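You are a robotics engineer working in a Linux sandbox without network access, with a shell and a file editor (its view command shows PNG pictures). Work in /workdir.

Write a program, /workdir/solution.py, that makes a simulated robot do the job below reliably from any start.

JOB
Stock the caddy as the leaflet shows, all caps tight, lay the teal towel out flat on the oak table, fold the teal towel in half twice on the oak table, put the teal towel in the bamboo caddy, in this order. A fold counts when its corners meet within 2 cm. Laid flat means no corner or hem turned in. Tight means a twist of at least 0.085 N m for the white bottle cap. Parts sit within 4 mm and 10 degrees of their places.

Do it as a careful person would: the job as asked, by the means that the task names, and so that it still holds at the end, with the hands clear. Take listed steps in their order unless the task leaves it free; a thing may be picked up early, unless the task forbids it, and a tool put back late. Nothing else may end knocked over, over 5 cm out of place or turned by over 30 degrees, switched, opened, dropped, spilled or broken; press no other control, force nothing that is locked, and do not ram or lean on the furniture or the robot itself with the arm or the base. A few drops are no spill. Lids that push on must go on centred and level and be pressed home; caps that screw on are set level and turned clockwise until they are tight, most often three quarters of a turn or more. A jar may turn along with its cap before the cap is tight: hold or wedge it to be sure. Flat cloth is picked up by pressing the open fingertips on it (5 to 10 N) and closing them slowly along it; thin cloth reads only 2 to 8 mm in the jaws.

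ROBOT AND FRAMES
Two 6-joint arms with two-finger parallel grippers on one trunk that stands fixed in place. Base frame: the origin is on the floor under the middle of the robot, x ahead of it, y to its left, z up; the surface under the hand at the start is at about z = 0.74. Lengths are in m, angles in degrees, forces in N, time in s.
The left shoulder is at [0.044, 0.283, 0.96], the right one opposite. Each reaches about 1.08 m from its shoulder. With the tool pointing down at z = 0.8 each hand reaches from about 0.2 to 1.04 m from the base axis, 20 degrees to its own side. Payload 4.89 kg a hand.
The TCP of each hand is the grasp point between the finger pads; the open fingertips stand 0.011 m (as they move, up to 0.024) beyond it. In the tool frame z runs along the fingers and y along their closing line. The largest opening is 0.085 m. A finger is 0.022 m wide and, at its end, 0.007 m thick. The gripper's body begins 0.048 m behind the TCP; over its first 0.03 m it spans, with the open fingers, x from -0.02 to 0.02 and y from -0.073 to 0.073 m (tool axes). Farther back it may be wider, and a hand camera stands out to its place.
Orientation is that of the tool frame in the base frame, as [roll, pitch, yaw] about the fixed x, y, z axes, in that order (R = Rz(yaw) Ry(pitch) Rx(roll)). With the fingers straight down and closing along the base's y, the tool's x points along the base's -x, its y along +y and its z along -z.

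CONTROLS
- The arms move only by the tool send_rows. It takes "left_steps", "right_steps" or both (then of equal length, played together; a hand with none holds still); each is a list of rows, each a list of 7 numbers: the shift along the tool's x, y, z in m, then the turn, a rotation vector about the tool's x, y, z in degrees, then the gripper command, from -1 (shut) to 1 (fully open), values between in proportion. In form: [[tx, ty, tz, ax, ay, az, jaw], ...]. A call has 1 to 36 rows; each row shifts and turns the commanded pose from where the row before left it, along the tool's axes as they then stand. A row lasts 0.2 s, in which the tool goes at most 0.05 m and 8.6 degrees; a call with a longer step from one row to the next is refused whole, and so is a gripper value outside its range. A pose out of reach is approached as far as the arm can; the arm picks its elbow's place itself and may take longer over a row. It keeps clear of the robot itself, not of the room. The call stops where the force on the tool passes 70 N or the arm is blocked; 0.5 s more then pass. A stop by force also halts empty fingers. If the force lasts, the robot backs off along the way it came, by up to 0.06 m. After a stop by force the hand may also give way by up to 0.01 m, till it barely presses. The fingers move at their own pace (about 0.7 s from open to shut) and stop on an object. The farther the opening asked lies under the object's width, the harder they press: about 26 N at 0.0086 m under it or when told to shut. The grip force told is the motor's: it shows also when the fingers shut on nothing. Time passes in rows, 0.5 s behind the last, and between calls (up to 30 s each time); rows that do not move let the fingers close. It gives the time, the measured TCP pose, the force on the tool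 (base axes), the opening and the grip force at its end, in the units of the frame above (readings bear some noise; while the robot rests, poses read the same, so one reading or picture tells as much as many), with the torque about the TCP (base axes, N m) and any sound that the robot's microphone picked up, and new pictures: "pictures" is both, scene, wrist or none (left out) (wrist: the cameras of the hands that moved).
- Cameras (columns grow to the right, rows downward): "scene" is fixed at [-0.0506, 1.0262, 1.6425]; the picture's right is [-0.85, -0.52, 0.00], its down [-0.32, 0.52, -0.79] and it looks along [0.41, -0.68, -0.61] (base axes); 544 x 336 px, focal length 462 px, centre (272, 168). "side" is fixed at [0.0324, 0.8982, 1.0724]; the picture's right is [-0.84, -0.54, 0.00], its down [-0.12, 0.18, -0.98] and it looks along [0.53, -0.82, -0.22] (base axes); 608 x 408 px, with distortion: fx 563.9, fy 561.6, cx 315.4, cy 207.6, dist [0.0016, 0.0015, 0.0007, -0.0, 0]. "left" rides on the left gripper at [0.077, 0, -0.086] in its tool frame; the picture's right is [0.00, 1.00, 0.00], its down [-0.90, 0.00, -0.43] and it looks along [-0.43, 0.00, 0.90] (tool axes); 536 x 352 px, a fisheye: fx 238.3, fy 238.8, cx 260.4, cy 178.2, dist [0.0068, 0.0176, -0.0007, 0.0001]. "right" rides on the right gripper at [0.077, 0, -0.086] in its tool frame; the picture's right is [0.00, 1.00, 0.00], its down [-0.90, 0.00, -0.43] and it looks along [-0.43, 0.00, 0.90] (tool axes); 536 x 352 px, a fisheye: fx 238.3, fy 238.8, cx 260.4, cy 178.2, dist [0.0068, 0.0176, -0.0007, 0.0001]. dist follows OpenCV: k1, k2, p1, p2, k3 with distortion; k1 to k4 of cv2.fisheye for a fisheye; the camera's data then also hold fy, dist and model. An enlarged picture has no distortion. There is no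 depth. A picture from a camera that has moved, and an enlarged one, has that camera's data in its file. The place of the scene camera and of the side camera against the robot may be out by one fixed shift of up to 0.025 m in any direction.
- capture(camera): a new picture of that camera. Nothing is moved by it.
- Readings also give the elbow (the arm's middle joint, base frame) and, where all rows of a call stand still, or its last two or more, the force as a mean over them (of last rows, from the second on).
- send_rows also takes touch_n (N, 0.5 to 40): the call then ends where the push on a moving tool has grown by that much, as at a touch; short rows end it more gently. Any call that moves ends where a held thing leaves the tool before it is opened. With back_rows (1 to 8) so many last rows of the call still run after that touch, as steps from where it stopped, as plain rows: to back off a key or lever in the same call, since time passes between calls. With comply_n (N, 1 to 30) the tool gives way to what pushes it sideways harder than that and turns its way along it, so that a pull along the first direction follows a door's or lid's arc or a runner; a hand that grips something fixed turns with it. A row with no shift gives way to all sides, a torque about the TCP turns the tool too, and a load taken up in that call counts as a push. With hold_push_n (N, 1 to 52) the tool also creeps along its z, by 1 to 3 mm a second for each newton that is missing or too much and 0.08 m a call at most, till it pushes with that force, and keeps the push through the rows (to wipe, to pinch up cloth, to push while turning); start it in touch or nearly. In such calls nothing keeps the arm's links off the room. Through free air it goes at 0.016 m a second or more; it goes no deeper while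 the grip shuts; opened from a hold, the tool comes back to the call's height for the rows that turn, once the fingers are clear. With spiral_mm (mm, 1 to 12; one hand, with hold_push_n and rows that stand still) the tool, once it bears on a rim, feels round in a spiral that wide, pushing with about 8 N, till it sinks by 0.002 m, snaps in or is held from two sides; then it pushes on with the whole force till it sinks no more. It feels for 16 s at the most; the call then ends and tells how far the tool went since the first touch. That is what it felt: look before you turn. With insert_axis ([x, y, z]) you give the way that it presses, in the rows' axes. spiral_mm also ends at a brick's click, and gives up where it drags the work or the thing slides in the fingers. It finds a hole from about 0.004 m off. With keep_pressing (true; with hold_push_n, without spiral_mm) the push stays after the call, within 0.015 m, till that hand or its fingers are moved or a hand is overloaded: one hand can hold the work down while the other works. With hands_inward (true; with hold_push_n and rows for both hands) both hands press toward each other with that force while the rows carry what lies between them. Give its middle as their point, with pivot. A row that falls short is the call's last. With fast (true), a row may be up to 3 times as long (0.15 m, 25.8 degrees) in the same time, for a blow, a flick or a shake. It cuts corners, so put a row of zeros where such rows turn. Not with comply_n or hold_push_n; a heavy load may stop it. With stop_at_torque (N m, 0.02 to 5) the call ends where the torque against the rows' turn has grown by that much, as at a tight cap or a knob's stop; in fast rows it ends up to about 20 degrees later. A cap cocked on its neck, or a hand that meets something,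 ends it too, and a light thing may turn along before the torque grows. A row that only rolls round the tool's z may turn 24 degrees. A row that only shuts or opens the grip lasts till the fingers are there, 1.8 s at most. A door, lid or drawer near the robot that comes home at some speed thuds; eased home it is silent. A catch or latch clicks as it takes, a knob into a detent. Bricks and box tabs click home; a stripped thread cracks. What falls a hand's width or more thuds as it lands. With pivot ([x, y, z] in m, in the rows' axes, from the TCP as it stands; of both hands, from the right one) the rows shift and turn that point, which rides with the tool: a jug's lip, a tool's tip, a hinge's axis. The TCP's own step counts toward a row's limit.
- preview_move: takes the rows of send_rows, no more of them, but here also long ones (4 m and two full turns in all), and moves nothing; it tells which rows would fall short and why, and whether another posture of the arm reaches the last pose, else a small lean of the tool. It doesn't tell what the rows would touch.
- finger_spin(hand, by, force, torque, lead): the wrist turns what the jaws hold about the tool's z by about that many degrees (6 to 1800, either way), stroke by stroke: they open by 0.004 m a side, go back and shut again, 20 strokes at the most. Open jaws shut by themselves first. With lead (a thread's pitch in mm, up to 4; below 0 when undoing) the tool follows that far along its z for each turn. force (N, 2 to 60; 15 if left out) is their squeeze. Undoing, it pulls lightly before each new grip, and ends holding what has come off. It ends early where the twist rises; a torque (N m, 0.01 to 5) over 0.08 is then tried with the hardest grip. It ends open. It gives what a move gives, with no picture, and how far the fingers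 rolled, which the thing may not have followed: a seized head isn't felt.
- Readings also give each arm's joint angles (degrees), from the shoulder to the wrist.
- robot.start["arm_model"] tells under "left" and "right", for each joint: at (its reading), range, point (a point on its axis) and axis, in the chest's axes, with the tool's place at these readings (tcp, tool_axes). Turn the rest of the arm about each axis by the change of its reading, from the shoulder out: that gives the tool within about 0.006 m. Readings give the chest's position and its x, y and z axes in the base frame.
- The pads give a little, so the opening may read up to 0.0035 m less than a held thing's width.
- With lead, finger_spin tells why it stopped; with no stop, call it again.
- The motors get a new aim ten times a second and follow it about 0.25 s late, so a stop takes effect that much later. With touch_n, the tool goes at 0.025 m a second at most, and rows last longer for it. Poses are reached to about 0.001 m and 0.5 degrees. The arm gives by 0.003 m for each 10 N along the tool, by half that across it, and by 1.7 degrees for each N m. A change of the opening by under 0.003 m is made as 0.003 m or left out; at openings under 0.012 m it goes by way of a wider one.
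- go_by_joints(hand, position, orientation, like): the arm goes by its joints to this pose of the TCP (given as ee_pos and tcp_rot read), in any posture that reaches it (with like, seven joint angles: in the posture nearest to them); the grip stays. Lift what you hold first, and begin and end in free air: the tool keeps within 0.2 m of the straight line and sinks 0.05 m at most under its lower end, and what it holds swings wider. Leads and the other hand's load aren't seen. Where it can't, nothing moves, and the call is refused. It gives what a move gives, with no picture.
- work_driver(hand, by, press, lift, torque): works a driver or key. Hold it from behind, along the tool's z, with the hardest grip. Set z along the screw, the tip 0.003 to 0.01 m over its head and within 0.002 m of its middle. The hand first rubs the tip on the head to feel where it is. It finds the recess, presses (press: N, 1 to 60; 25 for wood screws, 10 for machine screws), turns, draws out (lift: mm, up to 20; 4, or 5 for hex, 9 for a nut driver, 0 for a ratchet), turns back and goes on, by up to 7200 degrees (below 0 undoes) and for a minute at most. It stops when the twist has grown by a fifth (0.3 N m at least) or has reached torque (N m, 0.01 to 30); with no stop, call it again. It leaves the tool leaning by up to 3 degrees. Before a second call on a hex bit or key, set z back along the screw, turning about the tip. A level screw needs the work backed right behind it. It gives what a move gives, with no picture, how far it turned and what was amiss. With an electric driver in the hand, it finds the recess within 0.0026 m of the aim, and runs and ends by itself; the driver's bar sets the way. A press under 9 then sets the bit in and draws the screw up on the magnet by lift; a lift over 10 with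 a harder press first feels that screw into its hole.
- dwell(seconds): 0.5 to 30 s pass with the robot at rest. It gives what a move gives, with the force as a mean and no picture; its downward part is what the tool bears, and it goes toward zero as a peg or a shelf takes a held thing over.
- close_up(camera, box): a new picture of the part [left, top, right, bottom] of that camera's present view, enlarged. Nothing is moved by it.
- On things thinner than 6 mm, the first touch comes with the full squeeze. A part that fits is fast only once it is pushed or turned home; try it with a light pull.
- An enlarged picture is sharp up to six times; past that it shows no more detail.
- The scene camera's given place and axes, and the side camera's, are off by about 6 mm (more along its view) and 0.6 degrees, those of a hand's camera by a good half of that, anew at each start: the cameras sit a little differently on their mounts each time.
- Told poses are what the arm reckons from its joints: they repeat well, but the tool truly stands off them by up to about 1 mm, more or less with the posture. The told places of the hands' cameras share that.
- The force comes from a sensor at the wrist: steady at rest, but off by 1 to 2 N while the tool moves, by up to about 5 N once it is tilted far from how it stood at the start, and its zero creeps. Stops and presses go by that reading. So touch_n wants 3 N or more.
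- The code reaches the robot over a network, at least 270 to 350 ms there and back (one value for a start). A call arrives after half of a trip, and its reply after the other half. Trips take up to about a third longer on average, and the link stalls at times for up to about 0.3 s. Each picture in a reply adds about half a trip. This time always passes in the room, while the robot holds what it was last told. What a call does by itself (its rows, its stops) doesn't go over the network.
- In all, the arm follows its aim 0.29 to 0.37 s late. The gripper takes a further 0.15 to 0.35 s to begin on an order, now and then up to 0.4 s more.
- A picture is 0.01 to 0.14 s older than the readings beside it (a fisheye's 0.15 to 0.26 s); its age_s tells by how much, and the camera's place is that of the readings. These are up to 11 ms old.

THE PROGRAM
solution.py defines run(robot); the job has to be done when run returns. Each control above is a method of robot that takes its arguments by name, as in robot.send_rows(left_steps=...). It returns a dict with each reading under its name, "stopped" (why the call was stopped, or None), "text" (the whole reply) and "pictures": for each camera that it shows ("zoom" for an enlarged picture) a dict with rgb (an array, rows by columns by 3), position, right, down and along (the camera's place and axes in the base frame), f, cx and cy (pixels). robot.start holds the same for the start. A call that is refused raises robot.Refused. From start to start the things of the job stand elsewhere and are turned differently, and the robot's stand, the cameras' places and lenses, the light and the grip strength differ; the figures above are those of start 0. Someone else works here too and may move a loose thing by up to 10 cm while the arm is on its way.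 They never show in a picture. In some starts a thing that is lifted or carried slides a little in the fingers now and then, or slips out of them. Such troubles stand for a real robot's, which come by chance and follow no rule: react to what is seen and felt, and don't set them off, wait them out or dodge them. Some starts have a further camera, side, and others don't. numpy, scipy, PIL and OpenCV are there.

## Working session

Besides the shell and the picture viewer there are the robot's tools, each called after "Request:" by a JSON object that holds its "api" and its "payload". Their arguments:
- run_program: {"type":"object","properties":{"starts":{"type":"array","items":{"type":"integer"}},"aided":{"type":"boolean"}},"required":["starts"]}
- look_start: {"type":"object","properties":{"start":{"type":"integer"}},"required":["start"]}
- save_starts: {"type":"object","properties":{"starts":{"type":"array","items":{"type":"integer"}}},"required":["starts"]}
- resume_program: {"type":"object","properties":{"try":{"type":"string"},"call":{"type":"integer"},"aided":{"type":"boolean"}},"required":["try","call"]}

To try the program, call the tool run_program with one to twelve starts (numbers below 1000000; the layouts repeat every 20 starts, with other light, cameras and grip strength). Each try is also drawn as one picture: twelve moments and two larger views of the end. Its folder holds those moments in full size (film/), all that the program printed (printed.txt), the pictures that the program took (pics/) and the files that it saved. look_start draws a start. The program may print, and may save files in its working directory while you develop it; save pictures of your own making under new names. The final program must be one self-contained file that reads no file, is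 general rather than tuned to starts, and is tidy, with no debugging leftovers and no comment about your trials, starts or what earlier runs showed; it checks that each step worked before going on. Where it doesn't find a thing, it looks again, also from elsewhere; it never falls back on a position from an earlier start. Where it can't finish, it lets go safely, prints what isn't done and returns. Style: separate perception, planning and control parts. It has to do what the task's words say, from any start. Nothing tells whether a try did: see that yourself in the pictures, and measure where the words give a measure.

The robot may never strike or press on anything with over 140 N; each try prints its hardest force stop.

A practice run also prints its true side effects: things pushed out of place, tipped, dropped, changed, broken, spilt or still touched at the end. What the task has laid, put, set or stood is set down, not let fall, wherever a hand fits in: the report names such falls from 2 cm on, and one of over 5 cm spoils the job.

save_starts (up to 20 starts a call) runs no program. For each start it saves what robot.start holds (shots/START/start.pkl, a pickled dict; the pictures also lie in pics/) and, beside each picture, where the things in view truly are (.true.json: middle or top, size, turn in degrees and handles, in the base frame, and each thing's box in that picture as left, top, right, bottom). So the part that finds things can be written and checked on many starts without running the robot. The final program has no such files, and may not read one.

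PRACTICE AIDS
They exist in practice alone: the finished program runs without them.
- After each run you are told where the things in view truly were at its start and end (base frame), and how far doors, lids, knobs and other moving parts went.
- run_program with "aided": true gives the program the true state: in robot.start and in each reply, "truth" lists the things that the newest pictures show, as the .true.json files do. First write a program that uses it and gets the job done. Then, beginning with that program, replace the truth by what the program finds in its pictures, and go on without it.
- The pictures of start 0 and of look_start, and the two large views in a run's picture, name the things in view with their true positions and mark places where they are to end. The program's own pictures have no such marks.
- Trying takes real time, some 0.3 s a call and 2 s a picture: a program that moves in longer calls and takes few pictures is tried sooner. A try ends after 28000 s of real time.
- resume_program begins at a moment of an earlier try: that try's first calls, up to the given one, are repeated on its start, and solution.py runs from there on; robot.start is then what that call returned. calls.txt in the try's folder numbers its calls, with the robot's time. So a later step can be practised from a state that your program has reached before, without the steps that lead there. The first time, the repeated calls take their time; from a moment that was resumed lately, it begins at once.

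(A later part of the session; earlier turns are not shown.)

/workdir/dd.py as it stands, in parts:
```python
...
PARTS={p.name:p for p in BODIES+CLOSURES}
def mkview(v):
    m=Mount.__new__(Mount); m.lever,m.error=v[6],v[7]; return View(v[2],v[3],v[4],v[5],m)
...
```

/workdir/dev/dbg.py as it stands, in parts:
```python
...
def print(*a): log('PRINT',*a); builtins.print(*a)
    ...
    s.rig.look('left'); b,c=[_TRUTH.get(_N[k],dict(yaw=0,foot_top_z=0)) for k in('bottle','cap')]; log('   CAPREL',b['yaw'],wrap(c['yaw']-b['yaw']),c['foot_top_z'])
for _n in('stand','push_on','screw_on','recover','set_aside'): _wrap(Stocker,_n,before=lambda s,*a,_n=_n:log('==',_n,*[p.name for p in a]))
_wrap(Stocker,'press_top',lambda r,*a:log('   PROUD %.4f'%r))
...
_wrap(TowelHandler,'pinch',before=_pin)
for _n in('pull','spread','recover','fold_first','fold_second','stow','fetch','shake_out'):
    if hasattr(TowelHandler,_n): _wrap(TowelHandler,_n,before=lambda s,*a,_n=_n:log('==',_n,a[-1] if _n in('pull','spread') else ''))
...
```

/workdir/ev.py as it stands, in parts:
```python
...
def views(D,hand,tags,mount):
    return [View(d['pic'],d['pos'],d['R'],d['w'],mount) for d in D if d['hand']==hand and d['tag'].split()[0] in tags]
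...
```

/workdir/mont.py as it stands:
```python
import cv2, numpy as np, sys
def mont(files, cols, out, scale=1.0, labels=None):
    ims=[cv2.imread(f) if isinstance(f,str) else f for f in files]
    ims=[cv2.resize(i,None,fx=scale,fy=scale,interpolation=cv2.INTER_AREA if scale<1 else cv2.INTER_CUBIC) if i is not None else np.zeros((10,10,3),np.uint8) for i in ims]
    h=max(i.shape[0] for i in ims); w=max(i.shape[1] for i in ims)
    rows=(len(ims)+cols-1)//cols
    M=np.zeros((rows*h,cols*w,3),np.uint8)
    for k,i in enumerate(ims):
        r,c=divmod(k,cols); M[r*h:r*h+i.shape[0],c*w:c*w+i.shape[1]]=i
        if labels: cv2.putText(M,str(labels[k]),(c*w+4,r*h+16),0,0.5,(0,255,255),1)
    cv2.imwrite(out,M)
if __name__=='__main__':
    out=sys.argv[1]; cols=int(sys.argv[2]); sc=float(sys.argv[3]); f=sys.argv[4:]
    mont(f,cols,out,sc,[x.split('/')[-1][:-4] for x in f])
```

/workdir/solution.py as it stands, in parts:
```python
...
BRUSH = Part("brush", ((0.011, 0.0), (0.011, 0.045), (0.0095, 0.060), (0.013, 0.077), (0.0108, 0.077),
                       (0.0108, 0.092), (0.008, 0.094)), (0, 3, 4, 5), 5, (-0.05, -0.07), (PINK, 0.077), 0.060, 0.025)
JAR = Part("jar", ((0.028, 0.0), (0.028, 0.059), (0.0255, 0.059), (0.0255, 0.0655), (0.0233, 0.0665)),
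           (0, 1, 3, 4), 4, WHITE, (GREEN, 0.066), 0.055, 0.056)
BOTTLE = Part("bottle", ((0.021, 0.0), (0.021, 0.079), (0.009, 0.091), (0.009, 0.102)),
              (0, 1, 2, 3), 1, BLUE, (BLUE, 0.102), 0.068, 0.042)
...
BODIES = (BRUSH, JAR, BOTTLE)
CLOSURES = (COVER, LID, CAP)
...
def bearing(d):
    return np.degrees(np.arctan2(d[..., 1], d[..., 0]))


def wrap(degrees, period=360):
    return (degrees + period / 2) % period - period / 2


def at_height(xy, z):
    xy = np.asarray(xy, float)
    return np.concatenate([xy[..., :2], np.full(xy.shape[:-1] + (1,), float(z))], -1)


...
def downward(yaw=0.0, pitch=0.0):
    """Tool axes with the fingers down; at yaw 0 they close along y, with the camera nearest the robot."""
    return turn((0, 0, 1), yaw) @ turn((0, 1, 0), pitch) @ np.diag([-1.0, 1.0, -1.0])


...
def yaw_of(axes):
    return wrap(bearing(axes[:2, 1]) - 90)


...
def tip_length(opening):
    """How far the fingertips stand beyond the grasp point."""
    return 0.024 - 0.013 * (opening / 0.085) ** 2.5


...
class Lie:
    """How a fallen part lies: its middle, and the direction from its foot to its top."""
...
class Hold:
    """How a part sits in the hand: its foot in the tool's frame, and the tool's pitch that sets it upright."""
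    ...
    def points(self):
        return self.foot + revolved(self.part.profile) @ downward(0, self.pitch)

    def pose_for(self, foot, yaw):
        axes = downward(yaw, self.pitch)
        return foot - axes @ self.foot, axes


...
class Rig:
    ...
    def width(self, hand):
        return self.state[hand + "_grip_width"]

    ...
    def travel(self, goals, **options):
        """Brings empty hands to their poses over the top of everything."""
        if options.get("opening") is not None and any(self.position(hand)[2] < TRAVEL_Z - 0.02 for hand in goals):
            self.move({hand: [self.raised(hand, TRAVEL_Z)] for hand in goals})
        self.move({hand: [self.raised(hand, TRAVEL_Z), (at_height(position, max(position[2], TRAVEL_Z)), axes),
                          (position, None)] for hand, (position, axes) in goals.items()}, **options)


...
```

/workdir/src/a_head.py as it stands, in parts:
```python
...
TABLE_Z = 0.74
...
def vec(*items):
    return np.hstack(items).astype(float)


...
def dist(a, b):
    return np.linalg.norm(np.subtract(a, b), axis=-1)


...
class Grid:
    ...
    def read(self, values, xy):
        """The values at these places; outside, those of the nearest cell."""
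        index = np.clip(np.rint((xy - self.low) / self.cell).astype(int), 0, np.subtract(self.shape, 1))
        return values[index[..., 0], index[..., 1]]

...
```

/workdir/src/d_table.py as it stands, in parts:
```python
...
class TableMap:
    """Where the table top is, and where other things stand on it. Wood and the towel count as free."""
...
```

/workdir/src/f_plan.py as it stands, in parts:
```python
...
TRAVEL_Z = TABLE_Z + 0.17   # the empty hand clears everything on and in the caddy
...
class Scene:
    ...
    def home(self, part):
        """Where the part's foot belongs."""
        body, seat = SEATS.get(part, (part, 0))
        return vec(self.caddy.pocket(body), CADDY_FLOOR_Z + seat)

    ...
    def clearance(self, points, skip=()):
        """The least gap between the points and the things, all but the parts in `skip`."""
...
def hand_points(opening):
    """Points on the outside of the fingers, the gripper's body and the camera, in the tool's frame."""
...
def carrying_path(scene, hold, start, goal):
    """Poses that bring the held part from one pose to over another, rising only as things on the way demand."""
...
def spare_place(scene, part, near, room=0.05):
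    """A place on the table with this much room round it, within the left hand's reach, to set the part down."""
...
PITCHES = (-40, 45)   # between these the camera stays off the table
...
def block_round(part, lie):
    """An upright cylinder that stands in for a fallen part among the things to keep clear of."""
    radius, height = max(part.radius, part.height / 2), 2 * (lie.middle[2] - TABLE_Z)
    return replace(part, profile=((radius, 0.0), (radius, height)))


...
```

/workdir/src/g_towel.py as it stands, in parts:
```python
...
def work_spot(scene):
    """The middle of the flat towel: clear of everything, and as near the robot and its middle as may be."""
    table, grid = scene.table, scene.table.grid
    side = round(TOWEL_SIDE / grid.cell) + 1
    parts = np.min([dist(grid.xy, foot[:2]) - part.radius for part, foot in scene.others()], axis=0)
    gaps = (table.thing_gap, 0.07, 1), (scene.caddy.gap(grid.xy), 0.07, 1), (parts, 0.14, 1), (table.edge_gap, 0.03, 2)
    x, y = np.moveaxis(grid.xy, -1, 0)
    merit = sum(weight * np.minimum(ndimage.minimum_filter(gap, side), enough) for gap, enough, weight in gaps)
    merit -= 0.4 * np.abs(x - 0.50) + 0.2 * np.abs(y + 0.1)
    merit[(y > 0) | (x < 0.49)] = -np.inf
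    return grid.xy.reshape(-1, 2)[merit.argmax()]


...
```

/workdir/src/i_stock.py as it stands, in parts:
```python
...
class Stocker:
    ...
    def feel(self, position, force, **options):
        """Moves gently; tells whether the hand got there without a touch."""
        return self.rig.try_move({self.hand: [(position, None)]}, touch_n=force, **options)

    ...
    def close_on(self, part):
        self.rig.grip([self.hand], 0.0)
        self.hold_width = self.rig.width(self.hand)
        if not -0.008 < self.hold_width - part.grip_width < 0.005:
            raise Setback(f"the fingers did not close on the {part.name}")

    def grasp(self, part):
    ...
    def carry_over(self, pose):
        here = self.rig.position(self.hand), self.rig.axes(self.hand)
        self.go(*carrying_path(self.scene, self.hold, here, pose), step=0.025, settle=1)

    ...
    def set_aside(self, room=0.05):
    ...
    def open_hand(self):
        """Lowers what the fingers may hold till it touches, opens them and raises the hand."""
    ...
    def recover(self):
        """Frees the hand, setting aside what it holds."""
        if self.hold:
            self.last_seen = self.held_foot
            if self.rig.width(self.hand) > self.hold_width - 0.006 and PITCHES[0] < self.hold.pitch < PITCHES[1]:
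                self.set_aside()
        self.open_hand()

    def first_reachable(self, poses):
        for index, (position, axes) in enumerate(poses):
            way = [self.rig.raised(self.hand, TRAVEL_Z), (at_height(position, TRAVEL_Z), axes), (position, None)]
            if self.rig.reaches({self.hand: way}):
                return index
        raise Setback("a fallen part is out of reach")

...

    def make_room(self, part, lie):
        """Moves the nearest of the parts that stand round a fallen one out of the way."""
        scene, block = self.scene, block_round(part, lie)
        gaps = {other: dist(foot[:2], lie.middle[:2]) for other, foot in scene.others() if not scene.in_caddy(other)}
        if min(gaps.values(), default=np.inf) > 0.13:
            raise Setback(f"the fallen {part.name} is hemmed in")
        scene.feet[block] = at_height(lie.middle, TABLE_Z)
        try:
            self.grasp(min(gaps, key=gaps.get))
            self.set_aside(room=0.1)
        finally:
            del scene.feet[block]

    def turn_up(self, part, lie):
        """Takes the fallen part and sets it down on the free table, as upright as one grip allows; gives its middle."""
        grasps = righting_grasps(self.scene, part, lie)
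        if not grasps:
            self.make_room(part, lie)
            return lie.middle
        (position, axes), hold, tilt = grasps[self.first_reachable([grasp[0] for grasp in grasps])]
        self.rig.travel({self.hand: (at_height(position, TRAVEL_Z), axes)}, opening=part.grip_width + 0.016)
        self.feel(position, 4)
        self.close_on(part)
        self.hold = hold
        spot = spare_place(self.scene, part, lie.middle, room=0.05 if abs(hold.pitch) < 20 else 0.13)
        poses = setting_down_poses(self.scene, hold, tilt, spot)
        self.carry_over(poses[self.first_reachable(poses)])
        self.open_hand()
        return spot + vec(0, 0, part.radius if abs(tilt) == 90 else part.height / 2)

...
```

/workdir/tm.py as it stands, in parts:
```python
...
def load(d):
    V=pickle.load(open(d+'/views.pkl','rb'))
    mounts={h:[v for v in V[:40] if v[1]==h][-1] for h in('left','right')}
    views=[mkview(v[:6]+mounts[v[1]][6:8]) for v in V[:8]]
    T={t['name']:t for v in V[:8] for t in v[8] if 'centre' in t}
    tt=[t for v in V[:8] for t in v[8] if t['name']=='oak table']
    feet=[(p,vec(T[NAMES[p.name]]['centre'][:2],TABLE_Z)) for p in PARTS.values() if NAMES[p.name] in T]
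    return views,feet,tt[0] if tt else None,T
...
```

```bash
cd /workdir; export OMP_NUM_THREADS=1 OPENBLAS_NUM_THREADS=1; sed -i 's/(table.edge_gap, 0.03, 2)/(table.edge_gap, 0.05, 2)/' src/g_towel.py; cat > t9.py <<'E'
from dd import *
from mont import mont
V=pickle.load(open('runs/062_start140/views.pkl','rb'))
vs=[v for v in V if 60<v[0]<=80][:12]; print([v[0] for v in vs])
D=pickle.load(open('tms.pkl','rb')); vs0,feet,t,T=D['runs/062_start140']; views=[mkview((0,0)+v) for v in vs0]; tm=TableMap(views,[(PARTS[n],f) for n,f in feet])
for y in (0.25,0.28,0.304,0.33,0.36): print(y,[(round(x,3),round(float(tm.grid.read(tm.thing_gap,vec(x,y))),3),round(float(tm.grid.read(tm.heights,vec(x,y)))-TABLE_Z,3)) for x in (0.7,0.72,0.74,0.76,0.78,0.8)])
mont([np.ascontiguousarray(v[2]['rgb'][...,::-1]) for v in vs[1:7]],3,'v/m.png',0.9,[str(v[0]) for v in vs[1:7]])
for n,t in T.items():
    if dist(t['centre'][:2],(0.69,0.3))<0.25: print(n,t['centre'],t.get('size'),t.get('yaw'))
E
python3 t9.py
```

```text
[62, 65, 68, 71, 74, 76, 78, 80]
0.25 [(0.7, 0.015, 0.0), (0.72, 0.0, 0.043), (0.74, 0.005, 0.0), (0.76, 0.016, 0.0), (0.78, 0.015, 0.0), (0.8, 0.0, 0.043)]
0.28 [(0.7, 0.021, 0.0), (0.72, 0.007, 0.0), (0.74, 0.014, 0.0), (0.76, 0.029, 0.0), (0.78, 0.02, 0.0), (0.8, 0.0, 0.029)]
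0.304 [(0.7, 0.028, 0.0), (0.72, 0.014, 0.0), (0.74, 0.014, 0.0), (0.76, 0.028, 0.0), (0.78, 0.016, 0.0), (0.8, 0.0, 0.029)]
0.33 [(0.7, 0.015, 0.0), (0.72, 0.0, 0.043), (0.74, 0.0, 0.029), (0.76, 0.02, 0.0), (0.78, 0.015, 0.0), (0.8, 0.0, 0.043)]
0.36 [(0.7, 0.01, 0.0), (0.72, 0.0, 0.057), (0.74, 0.0, 0.057), (0.76, 0.007, 0.0), (0.78, 0.025, 0.0), (0.8, 0.011, 0.0)]
micellar water bottle [0.655, 0.315, 0.791] [0.042, 0.042, 0.102] -21.0
cotton pad jar [0.704, 0.429, 0.773] [0.056, 0.056, 0.066] -92.0
face brush [0.652, 0.24, 0.787] [0.026, 0.026, 0.094] -131.0
white bottle cap [0.651, 0.1, 0.749] [0.025, 0.025, 0.018] -39.0
bamboo jar lid [0.537, 0.36, 0.747] [0.058, 0.058, 0.014] -105.0
leaflet [0.807, 0.152, 0.873] [0.42, 0.193, 0.265] -89.0
```

View /workdir/v/m.png

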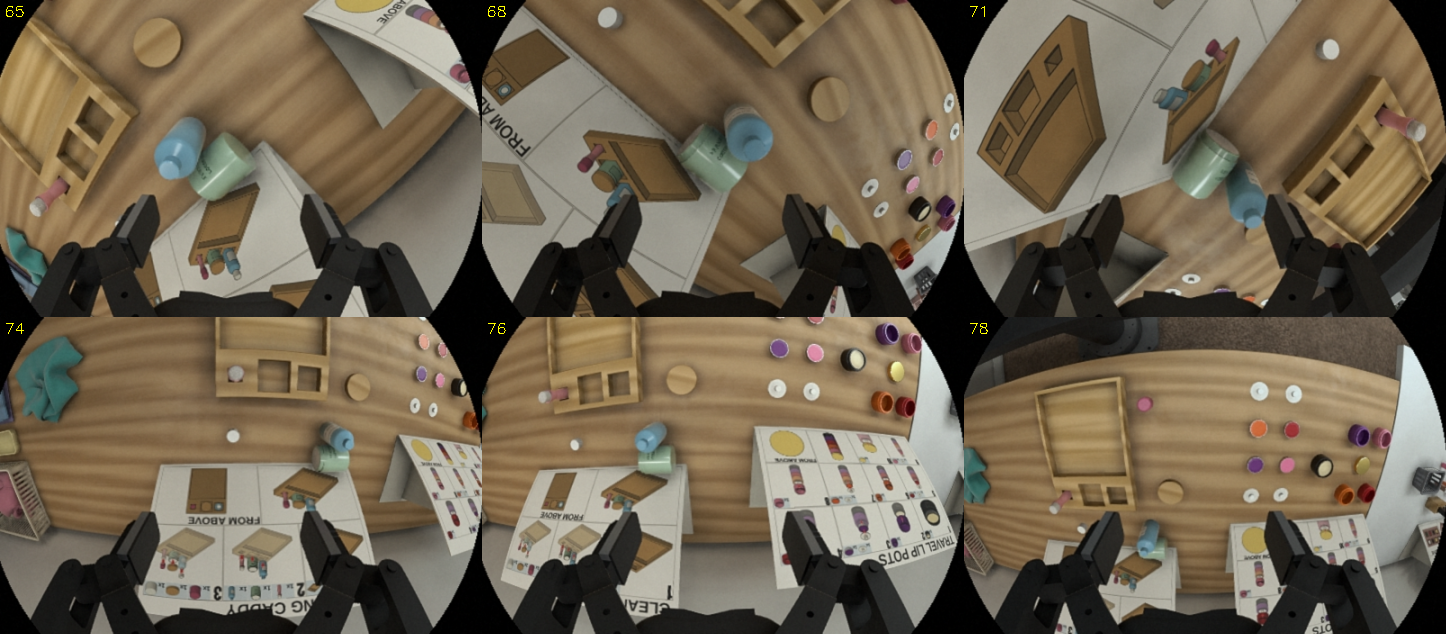

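```bash
cd /workdir; export OMP_NUM_THREADS=1 OPENBLAS_NUM_THREADS=1; python3 - <<'E'
def sub(f,a,b):
    s=open('src/'+f).read(); assert s.count(a)==1,(f,a,s.count(a)); open('src/'+f,'w').write(s.replace(a,b))
sub('f_plan.py','''    """An upright cylinder that stands in for a fallen part among the things to keep clear of."""
    radius, height = max(part.radius, part.height / 2), 2 * (lie.middle[2] - TABLE_Z)
    return replace(part, profile=((radius, 0.0), (radius, height)))
''','''    """An upright cylinder that stands in for a part that lies on its side."""
    radius, height = max(part.radius, part.height / 2), 2 * (lie.middle[2] - TABLE_Z)
    return replace(part, profile=((radius, 0.0), (radius, height)), grip_width=part.height)


def endwise_grasps(scene, part, lie):
    """Poses that take a short part, lying on its side, by its two ends."""
    if part.height > 0.07 or abs(lie.tilt - 90) > 15:
        return []
    position = lie.middle + vec(0, 0, tip_length(part.height) - 0.008)
    poses = [(position, downward(yaw)) for yaw in sorted(wrap(bearing(lie.axis) + vec(90, -90)), key=abs)]
    return [(position, axes) for position, axes in poses if abs(yaw_of(axes)) < 165
            and scene.clearance(position + hand_points(part.height + 0.016) @ axes.T) > 0.001]
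''')
sub('i_stock.py','''    def make_room(self, part, lie):
        """Moves the nearest of the parts that stand round a fallen one out of the way."""
        scene, block = self.scene, block_round(part, lie)
''','''    def take_fallen(self, pose, hold):
        self.rig.travel({self.hand: (at_height(pose[0], TRAVEL_Z), pose[1])}, opening=hold.part.grip_width + 0.016)
        self.feel(pose[0], 4)
        self.close_on(hold.part)
        self.hold = hold

    def lift_out(self, part, lie, poses):
        """Moves a fallen part to the free table just as it lies; gives its middle."""
        position, axes = poses[self.first_reachable(poses)]
        self.take_fallen((position, axes), Hold(block_round(part, lie), vec(0, 0, position[2] - TABLE_Z), 0))
        spot = spare_place(self.scene, part, lie.middle, room=0.13)
        self.carry_over(self.hold.pose_for(spot, yaw_of(axes)))
        self.open_hand()
        return at_height(spot, lie.middle[2])

    def make_room(self, part, lie):
        """Frees a fallen part that is hemmed in, by moving it or else its nearest neighbour; gives its middle."""
        poses = endwise_grasps(self.scene, part, lie)
        if poses:
            return self.lift_out(part, lie, poses)
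        scene, block = self.scene, block_round(part, lie)
''')
sub('i_stock.py','''            del scene.feet[block]
''','''            del scene.feet[block]
        return lie.middle
''')
sub('i_stock.py','''            self.make_room(part, lie)
            return lie.middle
        (position, axes), hold, tilt = grasps[self.first_reachable([grasp[0] for grasp in grasps])]
        self.rig.travel({self.hand: (at_height(position, TRAVEL_Z), axes)}, opening=part.grip_width + 0.016)
        self.feel(position, 4)
        self.close_on(part)
        self.hold = hold
''','''            return self.make_room(part, lie)
        pose, hold, tilt = grasps[self.first_reachable([grasp[0] for grasp in grasps])]
        self.take_fallen(pose, hold)
''')
sub('i_stock.py','''            if self.rig.width(self.hand) > self.hold_width - 0.006 and PITCHES[0] < self.hold.pitch < PITCHES[1]:
                self.set_aside()
''','''            held = self.rig.width(self.hand) > self.hold_width - 0.006
            if held and self.hold.part in BODIES + CLOSURES and PITCHES[0] < self.hold.pitch < PITCHES[1]:
                self.set_aside()
''')
E
cat > t8.py <<'E'
exec(open('tm3.py').read().split("sc,_=scene")[0])
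sc,_=scene('runs/062_start140'); del sc.feet[JAR]; sc.feet[BRUSH]=sc.home(BRUSH); sc.feet[BOTTLE]=vec(0.638,0.302,TABLE_Z)
lie=Lie(vec(0.691,0.304,0.768),vec(0.02,-1,0)); P=endwise_grasps(sc,JAR,lie); print([(p,yaw_of(a)) for p,a in P])
p,a=P[0]; h=Hold(block_round(JAR,lie),vec(0,0,p[2]-TABLE_Z),0); print((p+h.points@a.T).min(0),(p+h.points@a.T).max(0)); sp=spare_place(sc,JAR,lie.middle,0.13); print(sp)
print([q.round(3) for q,_ in carrying_path(sc,h,(p,a),h.pose_for(sp,yaw_of(a)))])
E
python3 t8.py; sed -i "s/^for _n in('pull','spread','recover','fold_first','fold_second','stow','fetch','shake_out'):/for _n in('pull','spread','recover','fold_first','fold_second','stow','fetch','shake_out','brush_down'):/" dev/dbg.py; sed -i "s/for _n in('stand','push_on','screw_on','recover','set_aside'): _wrap(Stocker,_n,before=lambda s,\*a,_n=_n:log('==',_n,\*\[p.name for p in a\]))/for _n in('stand','push_on','screw_on','recover','set_aside','make_room','lift_out'): _wrap(Stocker,_n,before=lambda s,*a,_n=_n,**k:log('==',_n,*[p.name for p in a[:1]]))/" dev/dbg.py; grep -n "make_room\|brush_down" dev/dbg.py | cut -c1-120; ./mk.sh dbg.py && echo built; python3 -m pyflakes solution.py 2>&1 | head
```

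```text
[(array([0.691, 0.304, 0.777]), np.float64(1.1457628381751022))]
[0.658 0.271 0.74 ] [0.724 0.337 0.796]
[ 0.565 -0.09   0.74 ]
[array([0.691, 0.304, 0.902]), array([0.67 , 0.238, 0.902]), array([0.649, 0.173, 0.902]), array([0.628, 0.107, 0.902]), array([0.607, 0.041, 0.902]), array([ 0.586, -0.024,  0.902]), array([ 0.565, -0.09 ,  0.902])]
55:for _n in('stand','push_on','screw_on','recover','set_aside','make_room','lift_out'): _wrap(Stocker,_n,before=lambda 
84:for _n in('pull','spread','recover','fold_first','fold_second','stow','fetch','shake_out','brush_down'):
built
python3.13: No module named pyflakes
```

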